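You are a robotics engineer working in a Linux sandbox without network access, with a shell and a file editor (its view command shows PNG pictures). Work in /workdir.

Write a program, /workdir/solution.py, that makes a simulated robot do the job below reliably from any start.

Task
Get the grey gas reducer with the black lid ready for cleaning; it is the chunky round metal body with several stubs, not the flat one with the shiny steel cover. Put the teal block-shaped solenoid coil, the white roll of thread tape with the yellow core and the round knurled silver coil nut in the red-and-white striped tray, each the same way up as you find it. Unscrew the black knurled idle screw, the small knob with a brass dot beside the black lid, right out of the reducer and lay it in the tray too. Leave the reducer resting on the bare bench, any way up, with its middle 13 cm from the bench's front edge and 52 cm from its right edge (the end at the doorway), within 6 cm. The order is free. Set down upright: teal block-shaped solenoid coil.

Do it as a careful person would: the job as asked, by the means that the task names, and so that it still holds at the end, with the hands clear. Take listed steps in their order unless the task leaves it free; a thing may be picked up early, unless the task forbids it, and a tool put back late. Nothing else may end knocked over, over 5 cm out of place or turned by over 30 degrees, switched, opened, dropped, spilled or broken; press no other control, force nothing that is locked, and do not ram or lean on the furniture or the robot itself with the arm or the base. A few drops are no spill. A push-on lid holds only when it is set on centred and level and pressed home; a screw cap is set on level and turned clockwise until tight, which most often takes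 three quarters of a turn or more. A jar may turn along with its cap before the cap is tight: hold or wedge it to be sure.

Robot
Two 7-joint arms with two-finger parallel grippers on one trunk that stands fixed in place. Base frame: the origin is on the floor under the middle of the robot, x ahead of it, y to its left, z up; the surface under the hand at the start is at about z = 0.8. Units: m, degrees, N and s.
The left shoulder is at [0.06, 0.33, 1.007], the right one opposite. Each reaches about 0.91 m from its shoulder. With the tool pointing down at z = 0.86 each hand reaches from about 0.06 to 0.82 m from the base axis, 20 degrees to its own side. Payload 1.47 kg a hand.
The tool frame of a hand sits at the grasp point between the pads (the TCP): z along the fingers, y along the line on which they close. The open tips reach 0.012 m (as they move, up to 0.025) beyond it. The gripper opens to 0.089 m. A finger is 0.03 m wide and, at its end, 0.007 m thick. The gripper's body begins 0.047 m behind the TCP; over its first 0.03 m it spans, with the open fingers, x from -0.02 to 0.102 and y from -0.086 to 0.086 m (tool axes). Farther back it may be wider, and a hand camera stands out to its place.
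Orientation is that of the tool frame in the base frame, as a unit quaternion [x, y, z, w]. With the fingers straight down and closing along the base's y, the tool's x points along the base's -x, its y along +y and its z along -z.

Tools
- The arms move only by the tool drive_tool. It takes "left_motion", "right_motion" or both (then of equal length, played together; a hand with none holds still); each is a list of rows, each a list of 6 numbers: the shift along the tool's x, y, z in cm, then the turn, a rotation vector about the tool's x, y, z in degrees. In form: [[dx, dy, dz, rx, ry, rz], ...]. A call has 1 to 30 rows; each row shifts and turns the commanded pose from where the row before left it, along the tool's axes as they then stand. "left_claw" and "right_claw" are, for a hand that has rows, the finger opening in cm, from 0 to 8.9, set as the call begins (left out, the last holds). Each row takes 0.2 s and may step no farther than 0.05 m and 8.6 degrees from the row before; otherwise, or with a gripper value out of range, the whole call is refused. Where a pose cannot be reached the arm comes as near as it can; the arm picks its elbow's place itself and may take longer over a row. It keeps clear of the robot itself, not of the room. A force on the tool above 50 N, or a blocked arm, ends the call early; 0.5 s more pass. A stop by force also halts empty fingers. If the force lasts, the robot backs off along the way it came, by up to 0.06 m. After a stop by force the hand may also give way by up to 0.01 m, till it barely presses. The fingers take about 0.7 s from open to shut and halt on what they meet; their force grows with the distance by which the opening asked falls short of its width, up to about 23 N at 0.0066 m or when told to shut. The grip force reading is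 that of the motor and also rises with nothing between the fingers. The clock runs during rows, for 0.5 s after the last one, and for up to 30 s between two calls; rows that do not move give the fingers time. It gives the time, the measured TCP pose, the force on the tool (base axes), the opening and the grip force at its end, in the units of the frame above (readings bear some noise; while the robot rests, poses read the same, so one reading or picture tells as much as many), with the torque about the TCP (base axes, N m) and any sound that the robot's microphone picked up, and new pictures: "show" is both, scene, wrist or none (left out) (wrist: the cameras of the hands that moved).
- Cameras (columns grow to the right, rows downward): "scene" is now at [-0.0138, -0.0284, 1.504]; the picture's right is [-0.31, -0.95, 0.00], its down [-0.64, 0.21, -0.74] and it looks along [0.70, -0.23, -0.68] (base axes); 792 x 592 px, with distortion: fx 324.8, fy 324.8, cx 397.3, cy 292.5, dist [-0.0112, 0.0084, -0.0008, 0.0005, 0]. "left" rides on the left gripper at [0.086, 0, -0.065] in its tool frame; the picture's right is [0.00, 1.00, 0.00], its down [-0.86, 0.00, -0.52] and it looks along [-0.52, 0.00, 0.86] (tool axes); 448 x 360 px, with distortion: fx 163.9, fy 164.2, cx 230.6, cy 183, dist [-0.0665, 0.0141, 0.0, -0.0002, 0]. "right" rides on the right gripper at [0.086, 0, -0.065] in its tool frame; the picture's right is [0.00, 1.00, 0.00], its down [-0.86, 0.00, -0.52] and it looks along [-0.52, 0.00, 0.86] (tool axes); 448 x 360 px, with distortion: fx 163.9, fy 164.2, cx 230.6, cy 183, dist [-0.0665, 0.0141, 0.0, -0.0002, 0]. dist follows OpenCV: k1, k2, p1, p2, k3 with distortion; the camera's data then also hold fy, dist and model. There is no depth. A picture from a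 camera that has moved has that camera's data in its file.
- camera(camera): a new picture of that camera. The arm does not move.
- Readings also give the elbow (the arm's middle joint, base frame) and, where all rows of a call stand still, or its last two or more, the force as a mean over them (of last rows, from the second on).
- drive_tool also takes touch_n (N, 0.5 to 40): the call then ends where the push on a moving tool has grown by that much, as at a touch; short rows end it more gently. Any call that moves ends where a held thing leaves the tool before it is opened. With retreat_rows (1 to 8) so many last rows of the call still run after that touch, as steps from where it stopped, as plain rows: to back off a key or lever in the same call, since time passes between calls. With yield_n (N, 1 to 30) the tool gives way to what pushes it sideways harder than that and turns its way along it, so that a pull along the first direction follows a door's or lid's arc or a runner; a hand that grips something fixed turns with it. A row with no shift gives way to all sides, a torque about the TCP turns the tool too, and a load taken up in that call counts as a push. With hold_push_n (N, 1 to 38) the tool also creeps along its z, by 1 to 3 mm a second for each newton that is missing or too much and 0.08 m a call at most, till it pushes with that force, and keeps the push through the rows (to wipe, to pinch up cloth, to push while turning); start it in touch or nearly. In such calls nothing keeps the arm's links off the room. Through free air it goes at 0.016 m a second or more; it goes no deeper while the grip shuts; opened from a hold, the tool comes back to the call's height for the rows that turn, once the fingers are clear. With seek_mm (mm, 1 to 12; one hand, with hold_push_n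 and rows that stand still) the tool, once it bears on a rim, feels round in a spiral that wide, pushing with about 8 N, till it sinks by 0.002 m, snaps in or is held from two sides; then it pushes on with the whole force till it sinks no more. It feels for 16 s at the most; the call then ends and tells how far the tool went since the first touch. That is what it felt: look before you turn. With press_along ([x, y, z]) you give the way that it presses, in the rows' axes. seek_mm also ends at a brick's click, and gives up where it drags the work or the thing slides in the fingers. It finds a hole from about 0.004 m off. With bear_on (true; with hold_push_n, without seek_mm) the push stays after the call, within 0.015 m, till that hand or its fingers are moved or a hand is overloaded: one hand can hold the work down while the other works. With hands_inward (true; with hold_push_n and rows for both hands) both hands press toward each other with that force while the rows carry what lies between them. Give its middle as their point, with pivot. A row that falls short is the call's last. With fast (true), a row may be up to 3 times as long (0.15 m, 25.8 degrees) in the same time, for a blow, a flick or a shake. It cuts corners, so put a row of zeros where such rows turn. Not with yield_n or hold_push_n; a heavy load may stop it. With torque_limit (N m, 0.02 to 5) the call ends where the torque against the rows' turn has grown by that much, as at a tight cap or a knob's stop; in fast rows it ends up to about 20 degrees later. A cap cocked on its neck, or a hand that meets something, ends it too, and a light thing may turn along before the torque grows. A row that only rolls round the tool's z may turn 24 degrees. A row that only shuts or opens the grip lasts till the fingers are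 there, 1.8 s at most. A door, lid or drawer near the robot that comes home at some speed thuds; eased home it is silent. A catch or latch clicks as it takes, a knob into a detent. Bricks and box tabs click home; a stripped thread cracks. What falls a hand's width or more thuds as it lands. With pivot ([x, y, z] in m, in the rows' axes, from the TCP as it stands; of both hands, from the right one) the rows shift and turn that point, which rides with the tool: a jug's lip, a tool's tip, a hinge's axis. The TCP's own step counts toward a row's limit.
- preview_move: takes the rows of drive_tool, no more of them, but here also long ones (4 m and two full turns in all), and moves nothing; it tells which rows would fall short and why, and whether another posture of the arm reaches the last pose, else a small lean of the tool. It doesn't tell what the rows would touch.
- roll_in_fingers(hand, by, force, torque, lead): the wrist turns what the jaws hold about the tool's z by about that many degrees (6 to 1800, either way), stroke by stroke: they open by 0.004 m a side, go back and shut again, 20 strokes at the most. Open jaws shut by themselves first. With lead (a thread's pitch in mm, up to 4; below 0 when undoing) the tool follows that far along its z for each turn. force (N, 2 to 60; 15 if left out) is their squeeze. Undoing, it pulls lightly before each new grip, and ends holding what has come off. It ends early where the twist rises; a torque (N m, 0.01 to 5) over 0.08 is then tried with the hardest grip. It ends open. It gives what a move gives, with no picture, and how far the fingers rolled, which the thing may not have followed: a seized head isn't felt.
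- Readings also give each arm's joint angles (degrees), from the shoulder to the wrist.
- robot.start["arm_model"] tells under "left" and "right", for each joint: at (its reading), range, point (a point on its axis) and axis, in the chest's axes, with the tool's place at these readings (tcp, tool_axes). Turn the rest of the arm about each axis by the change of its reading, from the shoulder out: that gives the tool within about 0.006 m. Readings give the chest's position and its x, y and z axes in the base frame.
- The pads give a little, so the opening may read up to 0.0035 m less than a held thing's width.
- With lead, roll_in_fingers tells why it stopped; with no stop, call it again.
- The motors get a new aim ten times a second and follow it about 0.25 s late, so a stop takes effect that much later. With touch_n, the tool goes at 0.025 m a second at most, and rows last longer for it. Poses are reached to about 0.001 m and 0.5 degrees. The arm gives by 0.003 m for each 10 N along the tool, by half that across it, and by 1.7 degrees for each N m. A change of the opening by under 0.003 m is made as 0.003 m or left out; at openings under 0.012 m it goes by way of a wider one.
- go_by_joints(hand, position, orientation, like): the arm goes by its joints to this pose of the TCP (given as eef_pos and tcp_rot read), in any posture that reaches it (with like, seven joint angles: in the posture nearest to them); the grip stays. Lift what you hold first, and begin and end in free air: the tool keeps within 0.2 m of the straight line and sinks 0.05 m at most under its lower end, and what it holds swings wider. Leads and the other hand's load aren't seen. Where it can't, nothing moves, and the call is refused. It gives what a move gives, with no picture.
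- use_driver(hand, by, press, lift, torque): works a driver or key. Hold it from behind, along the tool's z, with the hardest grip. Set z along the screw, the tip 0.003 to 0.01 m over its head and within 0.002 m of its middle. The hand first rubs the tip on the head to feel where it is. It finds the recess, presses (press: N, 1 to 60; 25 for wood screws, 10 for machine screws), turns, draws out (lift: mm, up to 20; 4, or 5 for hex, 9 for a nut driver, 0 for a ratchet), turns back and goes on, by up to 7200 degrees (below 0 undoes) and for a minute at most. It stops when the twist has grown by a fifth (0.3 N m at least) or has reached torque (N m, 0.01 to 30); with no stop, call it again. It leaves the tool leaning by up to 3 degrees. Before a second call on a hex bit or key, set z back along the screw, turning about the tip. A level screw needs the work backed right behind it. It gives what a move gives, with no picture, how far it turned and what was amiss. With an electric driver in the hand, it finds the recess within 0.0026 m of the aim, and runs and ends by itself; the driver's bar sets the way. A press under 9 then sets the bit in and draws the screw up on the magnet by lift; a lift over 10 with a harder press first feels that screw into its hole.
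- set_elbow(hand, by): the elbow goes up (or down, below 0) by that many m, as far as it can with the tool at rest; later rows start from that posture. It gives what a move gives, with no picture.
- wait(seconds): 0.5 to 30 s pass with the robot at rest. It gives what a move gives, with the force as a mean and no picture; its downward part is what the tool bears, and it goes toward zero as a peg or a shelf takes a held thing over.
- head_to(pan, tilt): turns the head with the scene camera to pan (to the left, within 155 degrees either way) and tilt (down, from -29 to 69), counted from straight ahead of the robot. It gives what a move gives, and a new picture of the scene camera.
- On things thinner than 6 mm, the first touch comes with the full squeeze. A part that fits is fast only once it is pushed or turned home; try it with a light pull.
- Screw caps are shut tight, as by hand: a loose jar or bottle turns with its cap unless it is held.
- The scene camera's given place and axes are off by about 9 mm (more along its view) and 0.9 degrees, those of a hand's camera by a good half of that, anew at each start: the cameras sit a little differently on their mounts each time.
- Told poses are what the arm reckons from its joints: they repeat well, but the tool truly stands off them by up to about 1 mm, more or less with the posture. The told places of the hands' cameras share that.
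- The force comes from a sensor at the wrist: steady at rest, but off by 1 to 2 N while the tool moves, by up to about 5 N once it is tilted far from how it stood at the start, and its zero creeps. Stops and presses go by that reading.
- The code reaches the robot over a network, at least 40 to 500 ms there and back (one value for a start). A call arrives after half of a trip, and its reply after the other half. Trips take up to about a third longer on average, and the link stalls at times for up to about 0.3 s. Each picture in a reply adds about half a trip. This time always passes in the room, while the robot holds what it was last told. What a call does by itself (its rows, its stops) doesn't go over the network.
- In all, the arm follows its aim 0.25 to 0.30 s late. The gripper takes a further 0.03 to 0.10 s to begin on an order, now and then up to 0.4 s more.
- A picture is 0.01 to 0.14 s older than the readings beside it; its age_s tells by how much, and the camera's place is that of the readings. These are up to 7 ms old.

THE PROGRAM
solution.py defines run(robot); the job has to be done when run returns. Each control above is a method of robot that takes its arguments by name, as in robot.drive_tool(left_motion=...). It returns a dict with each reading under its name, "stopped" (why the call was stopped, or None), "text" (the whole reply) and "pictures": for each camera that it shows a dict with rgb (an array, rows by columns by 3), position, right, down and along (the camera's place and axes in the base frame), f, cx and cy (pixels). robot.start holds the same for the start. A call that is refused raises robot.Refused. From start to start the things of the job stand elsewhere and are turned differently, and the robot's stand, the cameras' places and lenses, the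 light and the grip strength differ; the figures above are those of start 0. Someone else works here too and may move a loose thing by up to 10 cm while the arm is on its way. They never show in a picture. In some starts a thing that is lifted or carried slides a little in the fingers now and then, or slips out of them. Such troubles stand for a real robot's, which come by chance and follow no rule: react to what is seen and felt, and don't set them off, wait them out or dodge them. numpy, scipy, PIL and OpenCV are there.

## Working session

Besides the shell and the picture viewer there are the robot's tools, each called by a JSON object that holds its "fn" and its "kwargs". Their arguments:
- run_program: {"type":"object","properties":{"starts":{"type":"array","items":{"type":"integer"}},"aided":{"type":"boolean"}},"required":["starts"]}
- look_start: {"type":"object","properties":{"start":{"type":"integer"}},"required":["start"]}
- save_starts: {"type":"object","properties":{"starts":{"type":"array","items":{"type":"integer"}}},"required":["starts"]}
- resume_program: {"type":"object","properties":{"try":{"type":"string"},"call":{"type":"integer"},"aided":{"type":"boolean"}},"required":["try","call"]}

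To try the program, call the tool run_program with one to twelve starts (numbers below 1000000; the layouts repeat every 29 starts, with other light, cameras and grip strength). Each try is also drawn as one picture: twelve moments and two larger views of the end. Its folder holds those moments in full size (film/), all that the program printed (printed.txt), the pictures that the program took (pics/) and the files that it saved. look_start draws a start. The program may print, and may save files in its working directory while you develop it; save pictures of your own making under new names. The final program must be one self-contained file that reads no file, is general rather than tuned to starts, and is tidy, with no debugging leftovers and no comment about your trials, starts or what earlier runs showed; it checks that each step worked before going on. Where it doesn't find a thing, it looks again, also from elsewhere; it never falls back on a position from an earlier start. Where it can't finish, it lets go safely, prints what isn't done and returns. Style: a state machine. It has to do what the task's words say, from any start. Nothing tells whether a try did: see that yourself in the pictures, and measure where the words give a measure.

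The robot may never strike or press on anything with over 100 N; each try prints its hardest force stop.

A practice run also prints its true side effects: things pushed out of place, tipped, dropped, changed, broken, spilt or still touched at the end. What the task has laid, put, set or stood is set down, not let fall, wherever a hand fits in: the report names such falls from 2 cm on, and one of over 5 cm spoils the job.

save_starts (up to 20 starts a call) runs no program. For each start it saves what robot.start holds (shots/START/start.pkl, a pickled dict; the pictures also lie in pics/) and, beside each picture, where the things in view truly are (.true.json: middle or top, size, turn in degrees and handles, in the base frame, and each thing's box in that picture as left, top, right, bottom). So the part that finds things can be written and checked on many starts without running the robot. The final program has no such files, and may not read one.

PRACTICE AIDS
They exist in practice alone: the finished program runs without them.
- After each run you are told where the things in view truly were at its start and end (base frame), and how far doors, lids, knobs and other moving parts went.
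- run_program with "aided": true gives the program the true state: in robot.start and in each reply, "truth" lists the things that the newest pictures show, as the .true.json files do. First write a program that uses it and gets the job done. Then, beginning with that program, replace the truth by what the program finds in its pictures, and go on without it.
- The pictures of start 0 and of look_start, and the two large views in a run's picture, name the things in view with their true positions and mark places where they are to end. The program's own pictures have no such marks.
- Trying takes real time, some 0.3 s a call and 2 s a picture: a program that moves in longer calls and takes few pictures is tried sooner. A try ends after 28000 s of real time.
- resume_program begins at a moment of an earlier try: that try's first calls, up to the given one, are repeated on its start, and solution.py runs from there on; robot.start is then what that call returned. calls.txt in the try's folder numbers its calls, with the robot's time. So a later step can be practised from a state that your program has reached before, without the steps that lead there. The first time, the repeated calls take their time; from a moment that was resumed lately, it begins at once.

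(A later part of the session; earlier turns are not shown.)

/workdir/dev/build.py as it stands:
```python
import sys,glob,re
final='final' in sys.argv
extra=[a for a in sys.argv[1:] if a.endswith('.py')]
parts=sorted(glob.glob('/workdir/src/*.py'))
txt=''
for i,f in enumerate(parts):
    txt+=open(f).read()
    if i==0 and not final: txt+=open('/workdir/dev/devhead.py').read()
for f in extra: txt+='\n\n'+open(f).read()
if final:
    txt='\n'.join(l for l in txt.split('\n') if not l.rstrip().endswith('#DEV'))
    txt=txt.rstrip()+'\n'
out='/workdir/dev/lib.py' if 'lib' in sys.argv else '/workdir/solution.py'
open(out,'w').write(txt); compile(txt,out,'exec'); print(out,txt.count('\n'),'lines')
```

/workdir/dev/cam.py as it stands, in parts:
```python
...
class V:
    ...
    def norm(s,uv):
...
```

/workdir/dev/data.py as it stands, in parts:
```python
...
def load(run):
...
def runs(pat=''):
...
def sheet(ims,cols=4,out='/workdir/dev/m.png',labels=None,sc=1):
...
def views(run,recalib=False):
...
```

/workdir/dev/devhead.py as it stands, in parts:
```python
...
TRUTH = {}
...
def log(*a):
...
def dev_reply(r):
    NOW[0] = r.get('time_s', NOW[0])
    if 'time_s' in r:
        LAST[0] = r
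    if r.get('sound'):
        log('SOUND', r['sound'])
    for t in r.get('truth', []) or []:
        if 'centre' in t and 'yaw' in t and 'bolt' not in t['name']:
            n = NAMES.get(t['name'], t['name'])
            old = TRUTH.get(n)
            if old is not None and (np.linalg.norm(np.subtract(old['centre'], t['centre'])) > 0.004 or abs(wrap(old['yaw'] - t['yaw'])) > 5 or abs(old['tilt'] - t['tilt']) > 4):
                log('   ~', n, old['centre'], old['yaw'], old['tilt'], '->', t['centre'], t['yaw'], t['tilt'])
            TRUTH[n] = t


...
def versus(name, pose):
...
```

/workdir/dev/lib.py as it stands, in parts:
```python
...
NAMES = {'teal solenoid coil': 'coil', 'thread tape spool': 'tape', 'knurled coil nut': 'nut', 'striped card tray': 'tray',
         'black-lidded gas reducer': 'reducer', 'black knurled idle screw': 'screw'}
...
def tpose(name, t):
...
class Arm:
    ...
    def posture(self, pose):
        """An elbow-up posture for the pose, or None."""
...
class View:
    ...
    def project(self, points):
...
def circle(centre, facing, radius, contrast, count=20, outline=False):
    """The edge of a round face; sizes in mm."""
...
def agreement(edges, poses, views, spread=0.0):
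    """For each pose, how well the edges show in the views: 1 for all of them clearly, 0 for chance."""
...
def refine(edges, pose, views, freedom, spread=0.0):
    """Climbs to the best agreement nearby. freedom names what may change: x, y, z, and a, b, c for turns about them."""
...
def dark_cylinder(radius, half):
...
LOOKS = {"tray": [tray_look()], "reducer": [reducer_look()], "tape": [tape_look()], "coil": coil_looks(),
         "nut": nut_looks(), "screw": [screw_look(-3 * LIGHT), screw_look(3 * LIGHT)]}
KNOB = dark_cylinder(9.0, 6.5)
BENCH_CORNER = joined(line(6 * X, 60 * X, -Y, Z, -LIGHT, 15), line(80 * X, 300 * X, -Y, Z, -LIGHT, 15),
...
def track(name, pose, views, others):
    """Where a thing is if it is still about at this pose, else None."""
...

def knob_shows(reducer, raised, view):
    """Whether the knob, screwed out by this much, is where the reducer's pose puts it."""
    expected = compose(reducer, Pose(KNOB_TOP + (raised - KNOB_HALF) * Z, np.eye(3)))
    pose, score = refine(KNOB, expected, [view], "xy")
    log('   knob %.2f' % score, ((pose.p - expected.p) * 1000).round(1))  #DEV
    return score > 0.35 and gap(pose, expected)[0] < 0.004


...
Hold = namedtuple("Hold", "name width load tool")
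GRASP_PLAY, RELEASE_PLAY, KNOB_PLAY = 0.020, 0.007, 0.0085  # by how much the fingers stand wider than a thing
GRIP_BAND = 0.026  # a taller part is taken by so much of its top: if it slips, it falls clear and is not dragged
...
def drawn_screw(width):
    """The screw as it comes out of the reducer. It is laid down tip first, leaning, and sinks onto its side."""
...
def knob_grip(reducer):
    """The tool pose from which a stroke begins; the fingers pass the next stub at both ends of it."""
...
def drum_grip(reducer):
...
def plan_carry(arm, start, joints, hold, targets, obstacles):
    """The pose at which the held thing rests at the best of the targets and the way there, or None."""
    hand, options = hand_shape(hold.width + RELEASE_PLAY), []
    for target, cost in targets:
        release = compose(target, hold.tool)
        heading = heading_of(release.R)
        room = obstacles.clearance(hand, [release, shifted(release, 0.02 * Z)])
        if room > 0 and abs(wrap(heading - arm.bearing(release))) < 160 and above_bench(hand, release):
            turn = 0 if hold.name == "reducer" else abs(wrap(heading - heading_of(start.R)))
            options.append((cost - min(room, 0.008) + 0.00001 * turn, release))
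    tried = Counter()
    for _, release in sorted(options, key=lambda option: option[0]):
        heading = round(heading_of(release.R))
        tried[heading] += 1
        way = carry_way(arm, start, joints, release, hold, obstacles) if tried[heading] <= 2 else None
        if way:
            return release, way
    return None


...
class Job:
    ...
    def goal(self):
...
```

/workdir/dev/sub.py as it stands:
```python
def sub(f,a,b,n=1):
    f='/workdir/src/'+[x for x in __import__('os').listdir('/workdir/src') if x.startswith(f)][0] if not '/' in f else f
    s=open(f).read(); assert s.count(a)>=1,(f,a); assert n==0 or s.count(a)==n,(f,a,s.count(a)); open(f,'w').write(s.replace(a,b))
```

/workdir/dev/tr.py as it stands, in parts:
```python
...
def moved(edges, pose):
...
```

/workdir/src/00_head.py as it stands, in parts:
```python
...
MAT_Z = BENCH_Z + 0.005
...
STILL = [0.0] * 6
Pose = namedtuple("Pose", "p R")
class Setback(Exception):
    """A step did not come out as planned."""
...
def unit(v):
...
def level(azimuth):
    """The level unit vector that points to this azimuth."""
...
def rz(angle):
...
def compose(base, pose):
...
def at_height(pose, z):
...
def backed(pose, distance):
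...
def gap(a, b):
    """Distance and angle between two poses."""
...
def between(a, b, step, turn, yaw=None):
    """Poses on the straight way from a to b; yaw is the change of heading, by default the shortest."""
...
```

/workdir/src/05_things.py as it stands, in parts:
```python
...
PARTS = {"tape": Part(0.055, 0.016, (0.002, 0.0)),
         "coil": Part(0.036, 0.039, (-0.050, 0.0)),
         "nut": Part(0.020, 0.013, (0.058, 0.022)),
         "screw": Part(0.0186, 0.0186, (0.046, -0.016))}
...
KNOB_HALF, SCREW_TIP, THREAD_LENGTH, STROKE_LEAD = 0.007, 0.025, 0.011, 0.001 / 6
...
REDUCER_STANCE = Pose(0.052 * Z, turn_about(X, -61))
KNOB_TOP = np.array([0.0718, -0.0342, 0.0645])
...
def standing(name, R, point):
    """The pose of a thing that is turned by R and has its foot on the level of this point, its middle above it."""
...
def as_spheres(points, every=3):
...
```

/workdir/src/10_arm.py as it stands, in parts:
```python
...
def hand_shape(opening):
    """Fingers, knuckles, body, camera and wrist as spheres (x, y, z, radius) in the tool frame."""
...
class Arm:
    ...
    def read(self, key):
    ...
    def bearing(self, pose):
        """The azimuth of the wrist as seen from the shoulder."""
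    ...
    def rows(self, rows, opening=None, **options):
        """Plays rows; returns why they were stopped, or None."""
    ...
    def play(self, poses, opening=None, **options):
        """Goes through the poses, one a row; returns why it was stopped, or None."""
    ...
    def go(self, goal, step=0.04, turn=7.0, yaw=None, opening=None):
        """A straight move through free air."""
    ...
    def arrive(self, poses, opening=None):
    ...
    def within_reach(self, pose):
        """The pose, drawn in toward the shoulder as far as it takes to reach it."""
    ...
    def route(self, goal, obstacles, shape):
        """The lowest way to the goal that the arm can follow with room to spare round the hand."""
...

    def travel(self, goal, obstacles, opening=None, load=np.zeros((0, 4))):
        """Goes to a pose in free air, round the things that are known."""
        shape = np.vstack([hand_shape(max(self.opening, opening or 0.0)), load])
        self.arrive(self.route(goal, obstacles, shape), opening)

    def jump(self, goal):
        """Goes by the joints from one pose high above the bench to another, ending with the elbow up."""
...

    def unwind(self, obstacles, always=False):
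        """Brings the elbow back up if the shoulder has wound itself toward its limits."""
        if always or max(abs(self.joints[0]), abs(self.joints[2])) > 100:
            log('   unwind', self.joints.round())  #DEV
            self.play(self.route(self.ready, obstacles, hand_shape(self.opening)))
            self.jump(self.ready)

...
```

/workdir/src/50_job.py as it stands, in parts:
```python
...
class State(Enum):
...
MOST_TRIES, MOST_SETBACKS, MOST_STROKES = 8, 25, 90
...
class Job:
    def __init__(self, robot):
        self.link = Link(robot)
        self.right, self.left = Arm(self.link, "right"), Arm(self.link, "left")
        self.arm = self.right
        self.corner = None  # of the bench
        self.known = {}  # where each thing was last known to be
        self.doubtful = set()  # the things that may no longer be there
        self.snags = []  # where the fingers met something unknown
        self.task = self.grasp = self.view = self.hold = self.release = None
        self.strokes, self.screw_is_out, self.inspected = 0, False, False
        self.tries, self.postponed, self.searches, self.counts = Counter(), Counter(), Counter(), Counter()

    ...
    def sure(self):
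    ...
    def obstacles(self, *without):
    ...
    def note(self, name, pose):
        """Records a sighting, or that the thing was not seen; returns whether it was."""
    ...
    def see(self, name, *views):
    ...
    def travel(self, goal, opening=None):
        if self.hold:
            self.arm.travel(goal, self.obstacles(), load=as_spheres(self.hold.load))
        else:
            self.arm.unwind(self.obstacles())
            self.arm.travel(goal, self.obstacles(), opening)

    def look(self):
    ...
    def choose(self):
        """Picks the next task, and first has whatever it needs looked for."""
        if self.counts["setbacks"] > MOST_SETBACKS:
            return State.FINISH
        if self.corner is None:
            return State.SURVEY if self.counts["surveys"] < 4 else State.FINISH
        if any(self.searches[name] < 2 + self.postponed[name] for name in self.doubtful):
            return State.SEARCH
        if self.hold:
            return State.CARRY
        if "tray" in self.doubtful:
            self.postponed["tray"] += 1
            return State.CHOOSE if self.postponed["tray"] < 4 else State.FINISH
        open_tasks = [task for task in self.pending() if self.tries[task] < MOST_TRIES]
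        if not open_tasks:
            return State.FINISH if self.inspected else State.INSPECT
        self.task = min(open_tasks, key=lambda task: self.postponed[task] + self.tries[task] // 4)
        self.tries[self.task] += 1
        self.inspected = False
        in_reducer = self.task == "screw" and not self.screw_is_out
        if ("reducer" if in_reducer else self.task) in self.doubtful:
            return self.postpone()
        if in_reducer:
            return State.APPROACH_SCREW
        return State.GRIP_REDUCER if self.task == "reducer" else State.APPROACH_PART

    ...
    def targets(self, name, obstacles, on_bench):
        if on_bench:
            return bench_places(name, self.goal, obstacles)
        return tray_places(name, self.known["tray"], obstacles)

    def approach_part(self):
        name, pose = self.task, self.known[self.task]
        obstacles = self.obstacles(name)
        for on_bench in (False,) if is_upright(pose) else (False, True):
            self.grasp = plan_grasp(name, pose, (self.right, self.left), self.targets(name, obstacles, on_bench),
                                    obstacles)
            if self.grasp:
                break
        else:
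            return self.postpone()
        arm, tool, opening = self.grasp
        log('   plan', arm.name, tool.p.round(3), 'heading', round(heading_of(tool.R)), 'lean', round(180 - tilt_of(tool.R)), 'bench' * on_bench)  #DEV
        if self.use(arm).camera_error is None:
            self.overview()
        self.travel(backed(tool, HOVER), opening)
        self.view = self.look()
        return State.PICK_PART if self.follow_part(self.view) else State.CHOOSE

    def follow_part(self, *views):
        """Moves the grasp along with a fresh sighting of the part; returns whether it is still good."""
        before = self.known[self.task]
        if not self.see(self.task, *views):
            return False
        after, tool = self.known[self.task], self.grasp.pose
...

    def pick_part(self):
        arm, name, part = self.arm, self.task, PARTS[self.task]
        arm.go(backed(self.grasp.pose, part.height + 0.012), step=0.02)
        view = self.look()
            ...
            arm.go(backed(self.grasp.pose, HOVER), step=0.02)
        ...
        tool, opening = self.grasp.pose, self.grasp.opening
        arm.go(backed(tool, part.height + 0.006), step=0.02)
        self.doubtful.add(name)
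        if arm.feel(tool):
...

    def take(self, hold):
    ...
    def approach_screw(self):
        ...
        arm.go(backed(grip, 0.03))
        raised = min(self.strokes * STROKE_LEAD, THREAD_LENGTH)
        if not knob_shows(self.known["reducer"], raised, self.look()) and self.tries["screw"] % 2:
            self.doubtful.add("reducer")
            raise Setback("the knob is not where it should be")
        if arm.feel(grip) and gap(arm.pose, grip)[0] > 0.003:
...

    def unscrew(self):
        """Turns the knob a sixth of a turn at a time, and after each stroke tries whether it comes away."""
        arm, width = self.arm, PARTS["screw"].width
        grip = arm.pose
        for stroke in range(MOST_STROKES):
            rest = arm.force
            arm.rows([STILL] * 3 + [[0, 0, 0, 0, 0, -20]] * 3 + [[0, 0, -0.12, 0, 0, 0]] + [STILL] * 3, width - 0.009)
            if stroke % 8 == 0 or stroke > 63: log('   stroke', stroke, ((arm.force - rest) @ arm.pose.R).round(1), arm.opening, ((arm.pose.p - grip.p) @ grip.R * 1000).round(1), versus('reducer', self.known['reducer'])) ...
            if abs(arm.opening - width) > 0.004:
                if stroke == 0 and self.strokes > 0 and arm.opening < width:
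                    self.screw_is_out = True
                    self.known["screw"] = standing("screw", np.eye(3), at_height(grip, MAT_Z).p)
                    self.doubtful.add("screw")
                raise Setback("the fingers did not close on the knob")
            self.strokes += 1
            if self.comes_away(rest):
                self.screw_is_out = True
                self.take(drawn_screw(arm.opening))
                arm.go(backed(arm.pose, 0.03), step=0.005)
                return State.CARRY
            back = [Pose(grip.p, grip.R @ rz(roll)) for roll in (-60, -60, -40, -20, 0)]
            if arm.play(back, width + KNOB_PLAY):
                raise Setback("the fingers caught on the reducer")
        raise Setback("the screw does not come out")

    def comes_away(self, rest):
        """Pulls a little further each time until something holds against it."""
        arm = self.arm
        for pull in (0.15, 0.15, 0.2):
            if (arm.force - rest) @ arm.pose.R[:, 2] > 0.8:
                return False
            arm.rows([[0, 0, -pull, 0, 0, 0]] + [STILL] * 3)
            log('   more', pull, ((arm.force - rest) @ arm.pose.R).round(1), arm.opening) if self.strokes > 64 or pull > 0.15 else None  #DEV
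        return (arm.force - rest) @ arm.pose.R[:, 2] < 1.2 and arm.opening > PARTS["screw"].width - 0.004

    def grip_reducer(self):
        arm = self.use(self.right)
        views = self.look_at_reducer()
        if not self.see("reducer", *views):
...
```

```bash
cd /workdir/dev; cat t5.py | head -40; ls ../shots | head -3; python3 -c "
from data import *
r=load('017_start3')
for x in r[-9:]: print(x['i'],x['chain'],x['time'],np.round(x['reading']['right_eef_pos'],3),x['reading']['right_joint angles'],x['reading']['right_tcp_rot'])
"; grep -n "" ../runs/017_start0/calls.txt | sed -n 64,84p
```

```text
import sys,pickle,json,time; sys.path.insert(0,'dev')
from lib import *
import lib
class Fake:
    def __init__(s,n):
        s.start=pickle.load(open(f'shots/{n}/start.pkl','rb'))
        s.start['truth']=sum([json.load(open(f'shots/{n}/pics/000_{c}.true.json'))['things'] for c in ('scene','left','right')],[])
for n in (0,1,6,26,22):
    lib.TRUTH.clear(); j=Job(Spy(Fake(n)))
    for name in ('tray','reducer',*PARTS): j.see(name,[])
    if n==0:
        for tg,eye,h in SURVEY:
            p=looking_at((*tg,MAT_Z),np.array(eye),h); print(p.p.round(3),p.R[:,2].round(2),np.round(j.right.posture(p)) if j.right.posture(p) is not None else None)
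        print(j.right.posture(j.right.rest),j.left.posture(j.left.rest))
    for name in PARTS:
        t=time.time(); arm,g,tg=plan_part(name,j.known,(j.right,j.left))
        print(n,name,arm.name,g.p.round(3),round(heading_of(g.R)),round(np.degrees(np.arccos(-g.R[2,2]))),'turn',round(tg.yaw-j.known[name].yaw),(relative(spot_frame(tg),spot_frame(j.known['tray'])).p*1000).round(),round(wrap(tg.yaw-j.known['tray'].yaw)),'%.1fs'%(time.time()-t))
        j.known[name]=tg
    r=j.known['reducer']
    for nm,p in (('screw',screw_grip(r,0,30)),('screw',screw_grip(r,0,-30)),('sback',backed(screw_grip(r,0,30),0.06)),('drum',drum_grip(r)),('dback',backed(drum_grip(r),.1)),('lay',screw_release(j.known['tray'],j.right)),('goal',drum_grip(Spot(j.known['tray'].xy+[0,.24],.8,198)))):
        q=j.right.posture(p); print('  ',nm,None if q is None else q.round())
0
1
10
31 ['look', 'look', 'look_from', 'look_at_reducer', 'approach_screw'] 178.4 [0.698 0.008 1.   ] [24.3, 33.4, 1.0, 74.0, 14.5, 50.1, -125.9] [0.302, 0.927, 0.211, 0.075]
32 ['look', 'look', 'look_from', 'look_at_reducer', 'approach_screw'] 181.8 [ 0.689 -0.121  1.037] [-5.6, 33.9, 15.1, 70.9, 38.0, 74.3, -172.1] [0.091, 0.919, 0.381, -0.041]
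33 ['look', 'look', 'look_from', 'look_at_reducer', 'approach_screw'] 184.1 [ 0.744 -0.058  0.968] [3.8, 53.0, 14.1, 49.6, 31.5, 71.1, -164.7] [0.101, 0.928, 0.357, -0.034]
34 ['look', 'look', 'approach_screw'] 189.1 [ 0.695 -0.032  0.94 ] [-1.3, 36.6, 18.9, 89.3, 64.8, 48.1, -150.0] [0.442, 0.744, 0.473, -0.166]
35 ['look', 'look', 'carry'] 513.7 [ 0.475 -0.066  0.864] [65.7, 19.0, -11.0, 127.0, 107.1, -30.1, -59.9] [0.94, -0.001, 0.342, 0.0]
36 ['look', 'look', 'set_down'] 520.3 [ 0.475 -0.066  0.91 ] [61.6, 13.9, -7.9, 121.9, 119.1, -34.5, -76.5] [0.94, 0.0, 0.342, -0.001]
37 ['look', 'look', 'look_from', 'look_round', 'inspect'] 537.9 [ 0.461 -0.156  0.923] [-0.4, 24.0, 25.9, 95.0, 176.5, -59.9, -62.6] [-0.689, 0.721, 0.048, 0.049]
38 ['look', 'look', 'look_from', 'look_round', 'inspect'] 545.9 [ 0.476 -0.087  0.923] [24.9, 42.4, 15.4, 66.6, 165.2, -79.2, 153.2] [0.83, 0.554, -0.056, 0.04]
39 ['look', 'look', 'look_from', 'look_round', 'inspect'] 549.6 [ 0.432 -0.101  0.922] [11.4, 25.2, 34.3, 96.3, 155.7, -62.7, 86.7] [0.279, 0.958, -0.02, 0.066]
64:64 127.6 s camera
65:65 130.7 s drive_tool
66:66 132.4 s drive_tool
67:67 134.1 s drive_tool
68:68 134.1 s camera
69:69 140.8 s drive_tool
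70:70 143.4 s drive_tool
71:71 143.4 s camera
72:72 147.0 s drive_tool
73:73 147.1 s camera
74:74 148.3 s drive_tool
75:75 148.4 s camera
76:76 151.3 s drive_tool
77:77 152.1 s drive_tool
78:78 152.2 s camera
79:79 155.8 s drive_tool
80:80 159.3 s drive_tool
81:81 161.0 s drive_tool
82:82 163.8 s drive_tool
83:83 165.2 s drive_tool
84:84 166.8 s drive_tool
```

```bash
cd /workdir/dev; cat > t23.py <<'E'
from tr import *
lib.log=lambda *a:None
E=LOOKS['tray'][0].edges; ims=[]
for run,ts in (('017_start0',[84.6,127.6]),('017_start1',[83.3]),('017_start2',[146.7,538.1]),('017_start3',[124.6])):
    recs=views(run); T=tpose('tray',recs[0]['truth']['tray']); p,s=refine(E,T,[r['v'] for r in recs[:8]],'xyzc',0.002)
    for r in recs:
        if r['time'] in ts:
            v=r['v']; im=cv2.resize(v.rgb,None,fx=1.3,fy=1.3)
            e=moved(E,p); tw=unit(v.p-e.points); fr=(e.facing*tw).sum(-1); w=np.clip(0.5-8*(e.outward*tw).sum(-1),0,1)*np.clip(0.5+8*fr,0,1)
            for q in v.project(e.points[w>0.3])*1.3: cv2.circle(im,(int(q[0]),int(q[1])),1,(0,255,0),-1)
            ims.append(im)
sheet(ims,cols=3)
E
python3 t23.py
```

```text
(no output)
```

View /workdir/dev/m.png

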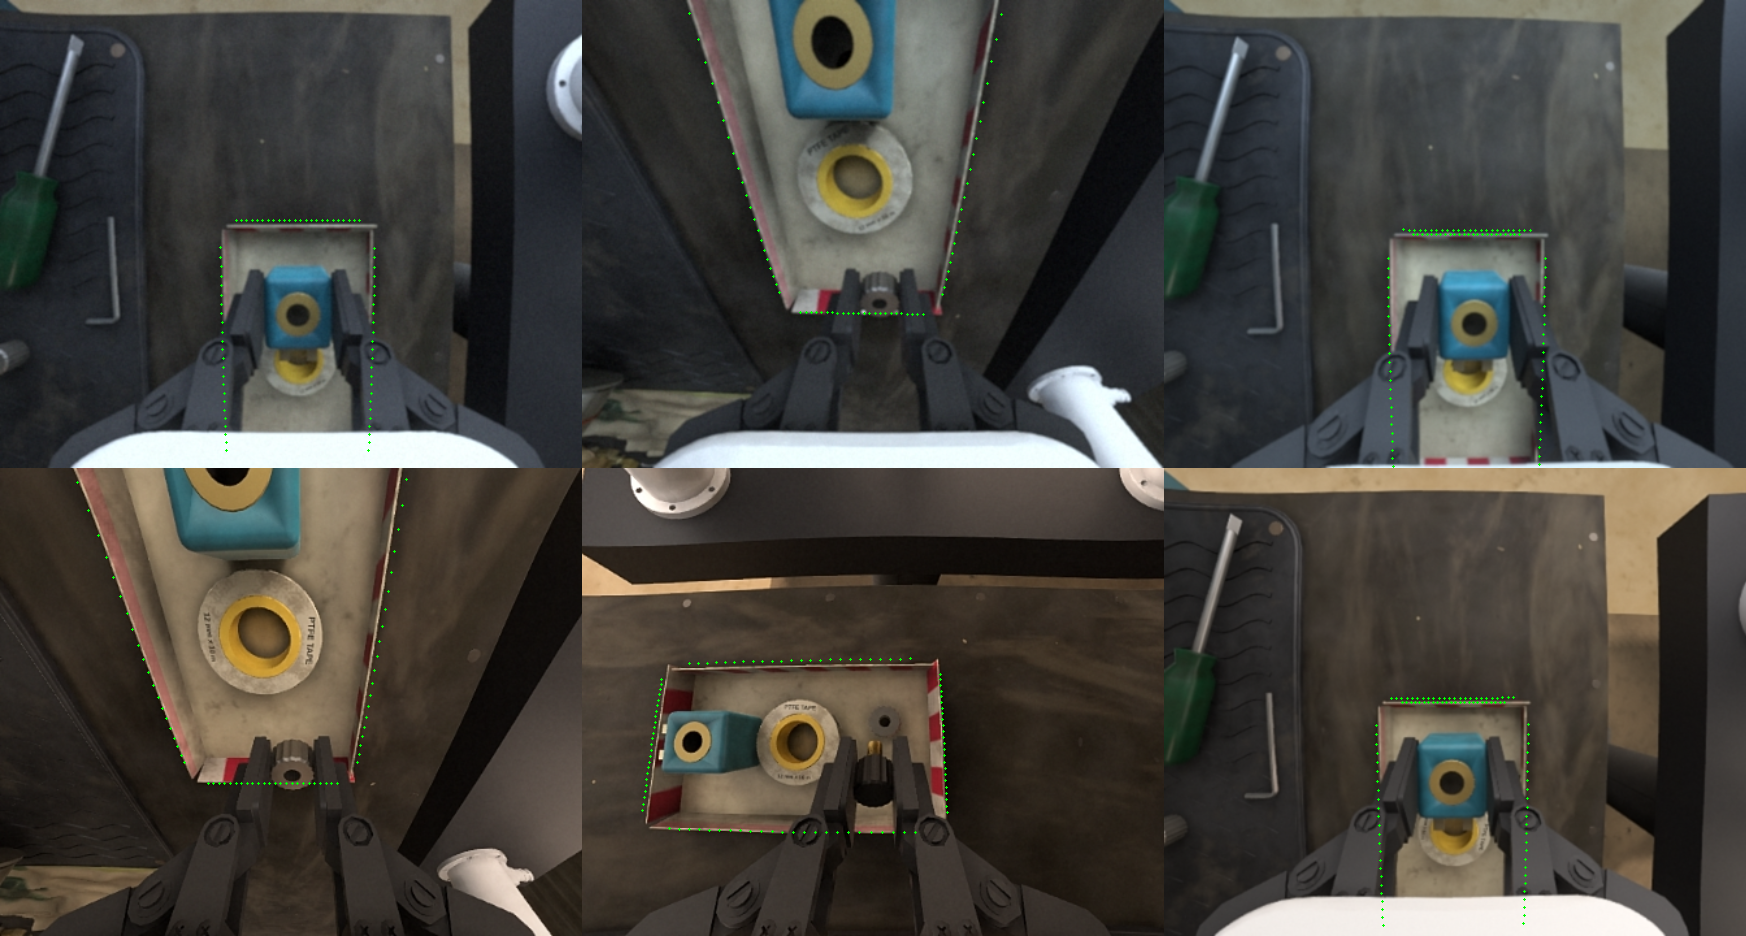

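```bash
cd /workdir/dev; cat > t23.py <<'E'
from tr import *
lib.log=lambda *a:None
E=LOOKS['tray'][0].edges; ims=[]
rng=np.random.default_rng(0)
for run in runs('017'):
    recs=views(run); T=tpose('tray',recs[0]['truth']['tray']); p,s=refine(E,T,[r['v'] for r in recs[:8]],'xyzc',0.002)
    for r in [r for r in recs if r['chain'][-1]=='carry'][:7]:
        v=r['v']; out=[]
        for sp in (0.004,0.006):
            q,s=refine(E,p,[v],'xyc',sp)
            fakes=[refine(E,Pose(p.p+rng.uniform(0.03,0.1)*level(rng.uniform(0,360)),rz(rng.uniform(-10,10))@p.R),[v],'xyc',sp) for _ in range(0)]
            fk=[Pose(p.p+rng.uniform(0.03,0.1)*level(rng.uniform(0,360)),rz(rng.uniform(-10,10))@p.R) for _ in range(100)]
            out+=['|',agreement(E,[p],[v],sp).round(2),round(s,2),round(gap(q,p)[0]*1000,1),np.percentile(agreement(E,fk,[v],sp),[50,90,99]).round(2)]
        print(run,r['task'],*out)
E
python3 t23.py
```

```text
017_start0 tape | [0.64] 0.65 4.0 [0.   0.11 0.26] | [0.62] 0.63 3.0 [0.02 0.16 0.28]
017_start0 coil | [0.53] 0.53 0.0 [0.01 0.11 0.19] | [0.32] 0.52 4.2 [-0.    0.11  0.15]
017_start0 coil | [0.68] 0.7 2.0 [-0.    0.1   0.21] | [0.58] 0.65 8.5 [0.   0.18 0.37]
017_start0 nut | [0.51] 0.57 5.7 [0.04 0.14 0.24] | [0.43] 0.61 8.5 [0.05 0.19 0.37]
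017_start0 screw | [0.46] 0.59 2.0 [-0.    0.08  0.2 ] | [0.44] 0.56 6.0 [0.   0.13 0.23]
017_start1 tape | [0.68] 0.7 4.5 [0.02 0.11 0.24] | [0.68] 0.69 6.7 [0.02 0.17 0.26]
017_start1 coil | [0.42] 0.43 2.8 [0.   0.07 0.19] | [0.27] 0.45 4.2 [-0.    0.09  0.18]
017_start1 coil | [0.51] 0.58 6.0 [0.   0.07 0.15] | [0.39] 0.55 8.5 [-0.01  0.11  0.21]
017_start1 nut | [0.47] 0.55 4.5 [0.01 0.16 0.27] | [0.4] 0.49 13.4 [0.02 0.13 0.36]
017_start1 screw | [0.49] 0.61 4.5 [0.01 0.11 0.17] | [0.45] 0.57 6.7 [0.01 0.14 0.24]
017_start2 tape | [0.68] 0.68 2.0 [0.01 0.11 0.17] | [0.62] 0.67 3.0 [0.03 0.19 0.27]
017_start2 coil | [0.45] 0.52 2.8 [-0.    0.09  0.17] | [0.36] 0.51 4.2 [-0.02  0.08  0.2 ]
017_start2 coil | [0.5] 0.54 6.0 [0.   0.11 0.16] | [0.44] 0.53 8.5 [0.01 0.15 0.29]
017_start2 nut | [0.47] 0.55 5.7 [0.03 0.13 0.31] | [0.4] 0.6 8.5 [0.05 0.18 0.3 ]
017_start2 nut | [0.56] 0.56 0.0 [-0.    0.13  0.28] | [0.48] 0.57 6.7 [-0.02  0.15  0.32]
017_start2 screw | [0.59] 0.59 0.0 [0.   0.12 0.23] | [0.43] 0.57 8.5 [0.01 0.17 0.24]
017_start2 screw | [0.59] 0.59 0.0 [-0.01  0.08  0.22] | [0.44] 0.57 8.5 [0.02 0.14 0.2 ]
017_start3 tape | [0.64] 0.66 2.8 [0.01 0.11 0.26] | [0.62] 0.64 3.0 [0.04 0.16 0.27]
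017_start3 coil | [0.43] 0.44 0.0 [0.   0.09 0.25] | [0.31] 0.49 4.2 [-0.01  0.08  0.25]
017_start3 coil | [0.51] 0.57 6.0 [0.01 0.11 0.2 ] | [0.4] 0.55 6.7 [0.02 0.12 0.19]
017_start3 nut | [0.54] 0.54 0.0 [-0.    0.14  0.26] | [0.48] 0.54 4.2 [0.02 0.22 0.29]
017_start3 screw | [0.46] 0.54 4.5 [0.01 0.1  0.2 ] | [0.48] 0.57 6.7 [0.   0.1  0.18]
```

```bash
cd /workdir/dev; cat > t24.py <<'E'
from tr import *
import json,types
def fake(n):
    st=pickle.load(open(f'../shots/{n}/start.pkl','rb'))
    tr={}
    for c in ('scene','left','right'):
        for t in json.load(open(f'../shots/{n}/pics/000_{c}.true.json'))['things']:
            if t['name'] in NAMES and 'centre' in t and 'yaw' in t: tr[NAMES[t['name']]]=t
    j=Job(types.SimpleNamespace(start=st))
    tray=tpose('tray',tr['tray']); d=tray.p-[0.41,-0.07,0.8]
    j.corner=Pose(np.array([0.28,-0.35,0.8])+d,np.eye(3))
    j.known={'tray':tray,'reducer':Pose(np.array([0.733,0.0825,0.857])+d,rz(168)@REDUCER_STANCE.R),'coil':Pose(np.array([0.595,-0.002,0.8245])+d-0.0055*level(145),rz(145)),
      'nut':Pose(np.array([0.655,-0.06,0.8115])+d,np.eye(3)),'tape':tpose('tape',tr['tape']) if 'tape' in tr else Pose(np.array([0.575,0.105,0.813])+d,np.eye(3))}
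    return j
if __name__=='__main__':
  seen=set()
  for n in range(29):
    j=fake(n); key=tuple(j.known['tray'].p.round(2))
    if key in seen: continue
    seen.add(key); a=j.right; r=j.known['reducer']
    g=standing('reducer',rz(183)@REDUCER_STANCE.R,j.goal.p)
    lay=[compose(standing('screw',rz(y),j.known['tray'].p+0.05*Y),drawn_screw(0.018).tool) for y in (0,90,180,270)]
    print(n,key[:2],*[(nm,None if (q:=a.posture(p)) is None else (int(q[4]),int(q[5]))) for nm,p in (('knob',knob_grip(r)),('drum',drum_grip(r)),('goal',drum_grip(g)),('gknob',knob_grip(g)),*zip('0123',lay))])
E
python3 t24.py
```

```text
0 (np.float64(0.41), np.float64(-0.07)) ('knob', (68, 35)) ('drum', (9, 25)) ('goal', (9, -4)) ('gknob', None) ('0', (-82, 27)) ('1', (74, 31)) ('2', (16, 87)) ('3', (-20, 84))
1 (np.float64(0.46), np.float64(-0.07)) ('knob', (59, 37)) ('drum', (10, 37)) ('goal', (7, 2)) ('gknob', None) ('0', (-82, 21)) ('1', (66, 32)) ('2', (14, 93)) ('3', (-21, 86))
2 (np.float64(0.41), np.float64(-0.12)) ('knob', (69, 40)) ('drum', (5, 27)) ('goal', (6, -1)) ('gknob', None) ('0', (-91, 24)) ('1', (72, 36)) ('2', (14, 85)) ('3', (-23, 79))
3 (np.float64(0.46), np.float64(-0.12)) ('knob', (60, 41)) ('drum', (5, 37)) ('goal', (4, 5)) ('gknob', None) ('0', (-92, 20)) ('1', (65, 37)) ('2', (13, 91)) ('3', (-24, 80))
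5 (np.float64(0.41), np.float64(-0.17)) ('knob', (69, 45)) ('drum', (1, 29)) ('goal', (2, 2)) ('gknob', None) ('0', (-100, 21)) ('1', (67, 41)) ('2', (12, 85)) ('3', (-25, 74))
6 (np.float64(0.36), np.float64(-0.17)) ('knob', (77, 46)) ('drum', (1, 22)) ('goal', (4, -4)) ('gknob', (102, 65)) ('0', (-94, 25)) ('1', (71, 40)) ('2', (14, 80)) ('3', (-24, 74))
9 (np.float64(0.36), np.float64(-0.12)) ('knob', (78, 41)) ('drum', (5, 18)) ('goal', (8, -9)) ('gknob', (108, 57)) ('0', (-87, 29)) ('1', (77, 35)) ('2', (16, 80)) ('3', (-21, 78))
```

```bash
cd /workdir; python3 - <<'E'
import sys; sys.path.insert(0,'dev')
from sub import sub
s=open('src/50_job.py').read()
a=s.index('    def unscrew(self):'); b=s.index('    def grip_reducer(self):')
s=s[:a]+'''    def unscrew(self):
        """Turns the knob a sixth of a turn at a time; near the end of its thread, tries whether it comes away."""
        arm, width, rest = self.arm, PARTS["screw"].width, None
        grip = arm.pose  #DEV
        for stroke in range(MOST_STROKES):
            stopped = arm.rows([STILL] * 2 + [[0, 0, 0, 0, 0, -20]] * 3, width - 0.009)
            if stroke % 8 == 0: log('   stroke', stroke, arm.opening, ((arm.pose.p - grip.p) @ grip.R * 1000).round(1), gap(arm.pose, grip)[1].round(1), versus('reducer', self.known['reducer']), TRUTH.get('screw', {}).get('centre'))  #DEV
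            if stopped or abs(arm.opening - width) > 0.004:
                if stroke == 0 and self.strokes > 0 and arm.opening < width:
                    self.screw_is_out = True
                    self.note("screw", standing("screw", np.eye(3), at_height(arm.pose, MAT_Z).p))
                    self.doubtful.add("screw")
                raise Setback("the fingers did not close on the knob")
            self.strokes += 1
            if rest is not None and self.strokes * STROKE_LEAD > THREAD_LENGTH - 0.001 and self.comes_away(rest):
                self.screw_is_out = True
                self.take(drawn_screw(arm.opening))
                arm.go(backed(arm.pose, 0.03), step=0.005)
                return State.CARRY
            arm.grip(width + KNOB_PLAY)
            rest = arm.force
            if arm.rows([[0, 0, 0, 0, 0, 20]] * 3):
                raise Setback("the fingers caught on the reducer")
        raise Setback("the screw does not come out")

    def comes_away(self, rest):
        """Pulls a little further each time; if something holds against it, eases the hand back."""
        arm, pulled = self.arm, 0.0
        for pull in (0.15, 0.15, 0.2):
            arm.rows([[0, 0, -pull, 0, 0, 0]] + [STILL] * 4)
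            pulled += pull
            log('   pull', self.strokes, pulled, ((arm.force - rest) @ arm.pose.R).round(1), arm.opening, TRUTH.get('reducer', {}).get('tilt'))  #DEV
            if np.linalg.norm(arm.force - rest) > 1.0:
                arm.rows([[0, 0, pulled, 0, 0, 0]])
                return False
        return arm.opening > PARTS["screw"].width - 0.004

'''+s[b:]
open('src/50_job.py','w').write(s)
sub('40','0.020, 0.007, 0.0085','0.020, 0.007, 0.013')
sub('35','''def knob_shows(reducer, raised, view):
    """Whether the knob, screwed out by this much, is where the reducer's pose puts it."""
    expected = compose(reducer, Pose(KNOB_TOP + (raised - KNOB_HALF) * Z, np.eye(3)))
    pose, score = refine(KNOB, expected, [view], "xy")
    log('   knob %.2f' % score, ((pose.p - expected.p) * 1000).round(1))  #DEV
    return score > 0.35 and gap(pose, expected)[0] < 0.004
''','''def shows(edges, pose, view, spread):
    """Whether these edges are at this pose, give or take the spread."""
    log('   shows', agreement(edges, [pose], [view], spread).round(2))  #DEV
    return agreement(edges, [pose], [view], spread)[0] > 0.3
''')
sub('50','''        raised = min(self.strokes * STROKE_LEAD, THREAD_LENGTH)
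        if not knob_shows(self.known["reducer"], raised, self.look()) and self.tries["screw"] % 2:
''','''        raised = min(self.strokes * STROKE_LEAD, THREAD_LENGTH)
        knob = compose(self.known["reducer"], Pose(KNOB_TOP + (raised - KNOB_HALF) * Z, np.eye(3)))
        if self.tries["screw"] % 2 and not shows(KNOB, knob, self.look(), 0.003):  # every other try goes by touch
''')
sub('50','''        if on_bench:
            return State.SET_DOWN
        tray = track("tray", self.known["tray"], [self.look()], self.sure())
        if tray is None or gap(tray, self.known["tray"])[0] > 0.008:
            self.counts["tray moved"] += 1
            if self.counts["tray moved"] < 8:
                self.doubtful.add("tray")
                return State.CHOOSE
        return State.SET_DOWN
''','''        if on_bench or self.counts["tray missed"] > 5 or shows(TRAY, self.known["tray"], self.look(), 0.004):
            return State.SET_DOWN
        self.counts["tray missed"] += 1
        self.doubtful.add("tray")
        return State.CHOOSE
''')
sub('35','''KNOB = dark_cylinder(9.0, 6.5)''','''KNOB, TRAY = dark_cylinder(9.0, 6.5), LOOKS["tray"][0].edges''')
sub('50','''        self.view = self.look()
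        return State.PICK_PART if self.follow_part(self.view) else State.CHOOSE

    def follow_part(self, *views):''','''        return State.PICK_PART if self.follow_part() else State.CHOOSE

    def follow_part(self):''')
sub('50','''        if not self.see(self.task, *views):
            return False''','''        if not self.see(self.task, self.look()):
            return False''')
sub('50','''        view = self.look()
        if not (self.follow_part(view) and self.follow_part(self.view, view)):
''','''        if not self.follow_part():
''')
sub('50','self.task = self.grasp = self.view = self.hold','self.task = self.grasp = self.hold')
sub('10','''    def travel(self, goal, obstacles, opening=None, load=np.zeros((0, 4))):
        """Goes to a pose in free air, round the things that are known."""
        shape = np.vstack([hand_shape(max(self.opening, opening or 0.0)), load])
        self.arrive(self.route(goal, obstacles, shape), opening)
''','''    def travel(self, goal, obstacles, opening=None, load=None):
        """Goes to a pose in free air, round the things that are known; load is the surface of a held thing."""
        shape = hand_shape(max(self.opening, opening or 0.0))
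        if load is not None:
            return self.arrive(self.route(goal, obstacles, np.vstack([shape, as_spheres(load)])))
        if self.is_wound():
            self.unwind(obstacles)
        try:
            way = self.route(goal, obstacles, shape)
        except NoWay:
            if self.posture(goal) is None:
                raise
            self.unwind(obstacles)
            way = self.route(goal, obstacles, shape)
        return self.arrive(way, opening)
''')
s=open('src/10_arm.py').read()
a=s.index('    def unwind(self')
s=s[:a]+'''    def is_wound(self):
        """Whether the shoulder has wound itself toward its limits, or the wrist has flipped over."""
        joints = self.joints
        return abs(joints[[0, 2, 4]]).max() > 100 or joints[5] < -10

    def unwind(self, obstacles):
        """Takes the empty hand up and back, and from there to the ready posture."""
        log('   unwind', self.joints.round())  #DEV
        try:
            way = self.route(self.ready, obstacles, hand_shape(self.opening))
        except NoWay:
            log('   unwind by rising')  #DEV
            way = between(self.pose, self.within_reach(at_height(self.pose, self.ready.p[2])), 0.03, 7.0)
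        self.play(way)
        if self.pose.p[2] < self.ready.p[2] - 0.06:
            raise Setback(f"the {self.name} hand did not get clear of the bench")
        self.jump(self.ready)

    def park(self, obstacles):
        if gap(self.pose, self.rest)[0] > 0.02:
            self.travel(self.rest, obstacles)
'''
open('src/10_arm.py','w').write(s)
sub('50','''        if self.hold:
            self.arm.travel(goal, self.obstacles(), load=as_spheres(self.hold.load))
        else:
            self.arm.unwind(self.obstacles())
            self.arm.travel(goal, self.obstacles(), opening)
''','''        self.arm.travel(goal, self.obstacles(), opening, self.hold.load if self.hold else None)
''')
sub('40','''            options.append((cost - min(room, 0.008) + 0.00001 * turn, release))''','''            stretch = max(release.R[:, 2] @ level(arm.bearing(release)), 0)  # a straight wrist tends to flip over
            options.append((cost - min(room, 0.008) + 0.00001 * turn + 0.01 * stretch * (hold.name != "reducer"), release))''')
sub('50','''        if not open_tasks:
''','''        if "screw" in open_tasks and "reducer" in open_tasks and not self.screw_is_out:
            open_tasks.remove("reducer")  # at its new place the knob is hard to reach
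        if not open_tasks:
''')
sub('50','''        arm.go(backed(tool, part.height + 0.006), step=0.02)
''','''        arm.go(backed(tool, min(part.height, GRIP_BAND) + 0.006), step=0.02)
''')
sub('50','backed(self.grasp.pose, part.height + 0.012)','backed(self.grasp.pose, min(part.height, GRIP_BAND) + 0.012)')
sub('dev/devhead.py',"if old is not None and (","if old is not None and not (n in ('screw', 'reducer') and np.linalg.norm(np.subtract(old['centre'], t['centre'])) < 0.006) and (")
E
python3 dev/build.py; python3 dev/build.py lib
```

```text
/workdir/solution.py 1601 lines
/workdir/dev/lib.py 1601 lines
```

{"fn": "run_program", "kwargs": {"starts": [0,1,2,3], "aided": true}}

```text
start 0: the program ran to its end; ended at 599 s after 335 calls; force stops 0; side effects: none; picture: runs/018_start0/film.png
truly, at the start (base frame, m): teal solenoid coil middle [0.595, -0.002, 0.825], turned -125.0 degrees; striped card tray top [0.41, -0.07, 0.802], turned -90.0 degrees; thread tape spool middle [0.575, 0.105, 0.813], turned -152.0 degrees; knurled coil nut middle [0.655, -0.06, 0.811], turned -90.0 degrees; black-lidded gas reducer middle [0.733, 0.082, 0.857], turned 168.0 degrees; bench front strip top [0.41, 0.28, 0.8], turned -90.0 degrees; striped card tray middle [0.41, -0.07, 0.81], turned -90.0 degrees; black knurled idle screw middle [0.657, 0.069, 0.912], turned 168.0 degrees; hex key middle [0.575, -0.131, 0.807], turned -88.0 degrees
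truly, at the end (base frame, m): teal solenoid coil middle [0.414, -0.118, 0.824], turned -180.0 degrees; striped card tray top [0.41, -0.07, 0.802], turned -90.0 degrees; thread tape spool middle [0.414, -0.067, 0.812], turned -150.0 degrees; knurled coil nut middle [0.4, -0.012, 0.81], turned -150.0 degrees; black-lidded gas reducer middle [0.414, 0.172, 0.852], turned -177.0 degrees; bench front strip top [0.41, 0.28, 0.8], turned -90.0 degrees; cotton waste wad middle [0.622, 0.758, 0.82]; floral cloth middle [0.718, 0.428, 0.804], its own corners [[0.534, 0.634, 0.801], [0.549, 0.22, 0.801], [0.893, 0.22, 0.801], [0.877, 0.644, 0.801]], 84% lying open
truly, parts that move: pliers jaw turns from 0 (shut) to 32 (open) degrees: 0 at the start, 0 to 0 on the way, 0 at the end

start 1: the program ran to its end; ended at 646 s after 319 calls; force stops 0; side effects: none; picture: runs/018_start1/film.png
truly, at the start (base frame, m): teal solenoid coil middle [0.645, -0.002, 0.825], turned -125.0 degrees; striped card tray top [0.46, -0.07, 0.802], turned -90.0 degrees; thread tape spool middle [0.62, 0.134, 0.813], turned -114.0 degrees; knurled coil nut middle [0.705, -0.06, 0.811], turned -90.0 degrees; black-lidded gas reducer middle [0.783, 0.082, 0.857], turned 168.0 degrees; bench front strip top [0.46, 0.28, 0.8], turned -90.0 degrees; striped card tray middle [0.46, -0.07, 0.81], turned -90.0 degrees; hex key middle [0.625, -0.131, 0.807], turned -88.0 degrees; green screwdriver middle [0.662, -0.216, 0.817], turned -107.0 degrees
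truly, at the end (base frame, m): teal solenoid coil middle [0.462, -0.115, 0.824], turned 180.0 degrees; striped card tray top [0.46, -0.07, 0.802], turned -90.0 degrees; thread tape spool middle [0.459, -0.073, 0.812], turned 5.0 degrees; knurled coil nut middle [0.448, -0.011, 0.81], turned 0.0 degrees; black-lidded gas reducer middle [0.462, 0.17, 0.852], turned -178.0 degrees; bench front strip top [0.46, 0.28, 0.8], turned -90.0 degrees; cotton waste wad middle [0.672, 0.758, 0.82]
truly, parts that move: pliers jaw turns from 0 (shut) to 32 (open) degrees: 0 at the start, 0 to 0 on the way, 0 at the end

start 2: the program ran to its end; ended at 737 s after 358 calls; force stops 0; side effects: none; picture: runs/018_start2/film.png
truly, at the start (base frame, m): teal solenoid coil middle [0.595, -0.052, 0.825], turned -125.0 degrees; striped card tray top [0.41, -0.12, 0.802], turned -90.0 degrees; thread tape spool middle [0.572, 0.027, 0.813], turned 75.0 degrees; knurled coil nut middle [0.655, -0.11, 0.811], turned -90.0 degrees; black-lidded gas reducer middle [0.733, 0.032, 0.857], turned 168.0 degrees; bench front strip top [0.41, 0.23, 0.8], turned -90.0 degrees; striped card tray middle [0.41, -0.12, 0.81], turned -90.0 degrees; hex key middle [0.575, -0.181, 0.807], turned -88.0 degrees; black knurled idle screw middle [0.657, 0.019, 0.912], turned 168.0 degrees; green screwdriver middle [0.612, -0.266, 0.817], turned -107.0 degrees
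truly, at the end (base frame, m): teal solenoid coil middle [0.41, -0.165, 0.824], turned -180.0 degrees; striped card tray top [0.41, -0.12, 0.802], turned -90.0 degrees; thread tape spool middle [0.412, -0.117, 0.812], turned 85.0 degrees; knurled coil nut middle [0.397, -0.061, 0.81], turned -150.0 degrees; black-lidded gas reducer middle [0.409, 0.12, 0.852], turned -177.0 degrees; bench front strip top [0.41, 0.23, 0.8], turned -90.0 degrees; cotton waste wad middle [0.622, 0.708, 0.82]
truly, parts that move: pliers jaw turns from 0 (shut) to 32 (open) degrees: 0 at the start, 0 to 0 on the way, 0 at the end

start 3: the program ran to its end; ended at 618 s after 336 calls; force stops 0; side effects: none; picture: runs/018_start3/film.png
truly, at the start (base frame, m): teal solenoid coil middle [0.645, -0.052, 0.825], turned -125.0 degrees; striped card tray top [0.46, -0.12, 0.802], turned -90.0 degrees; thread tape spool middle [0.627, 0.063, 0.813], turned 78.0 degrees; knurled coil nut middle [0.705, -0.11, 0.811], turned -90.0 degrees; black-lidded gas reducer middle [0.783, 0.032, 0.857], turned 168.0 degrees; bench front strip top [0.46, 0.23, 0.8], turned -90.0 degrees; striped card tray middle [0.46, -0.12, 0.81], turned -90.0 degrees; hex key middle [0.625, -0.181, 0.807], turned -88.0 degrees; black knurled idle screw middle [0.707, 0.019, 0.912], turned 168.0 degrees
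truly, at the end (base frame, m): teal solenoid coil middle [0.461, -0.171, 0.824], turned 180.0 degrees; striped card tray top [0.46, -0.12, 0.802], turned -90.0 degrees; thread tape spool middle [0.461, -0.12, 0.812], turned 78.0 degrees; knurled coil nut middle [0.449, -0.066, 0.81], turned -151.0 degrees; black-lidded gas reducer middle [0.459, 0.122, 0.852], turned -177.0 degrees; bench front strip top [0.46, 0.23, 0.8], turned -90.0 degrees; cotton waste wad middle [0.672, 0.708, 0.82]
truly, parts that move: pliers jaw turns from 0 (shut) to 32 (open) degrees: 0 at the start, 0 to 0 on the way, 0 at the end
Not done: the idle screw does not lie in the tray.
```

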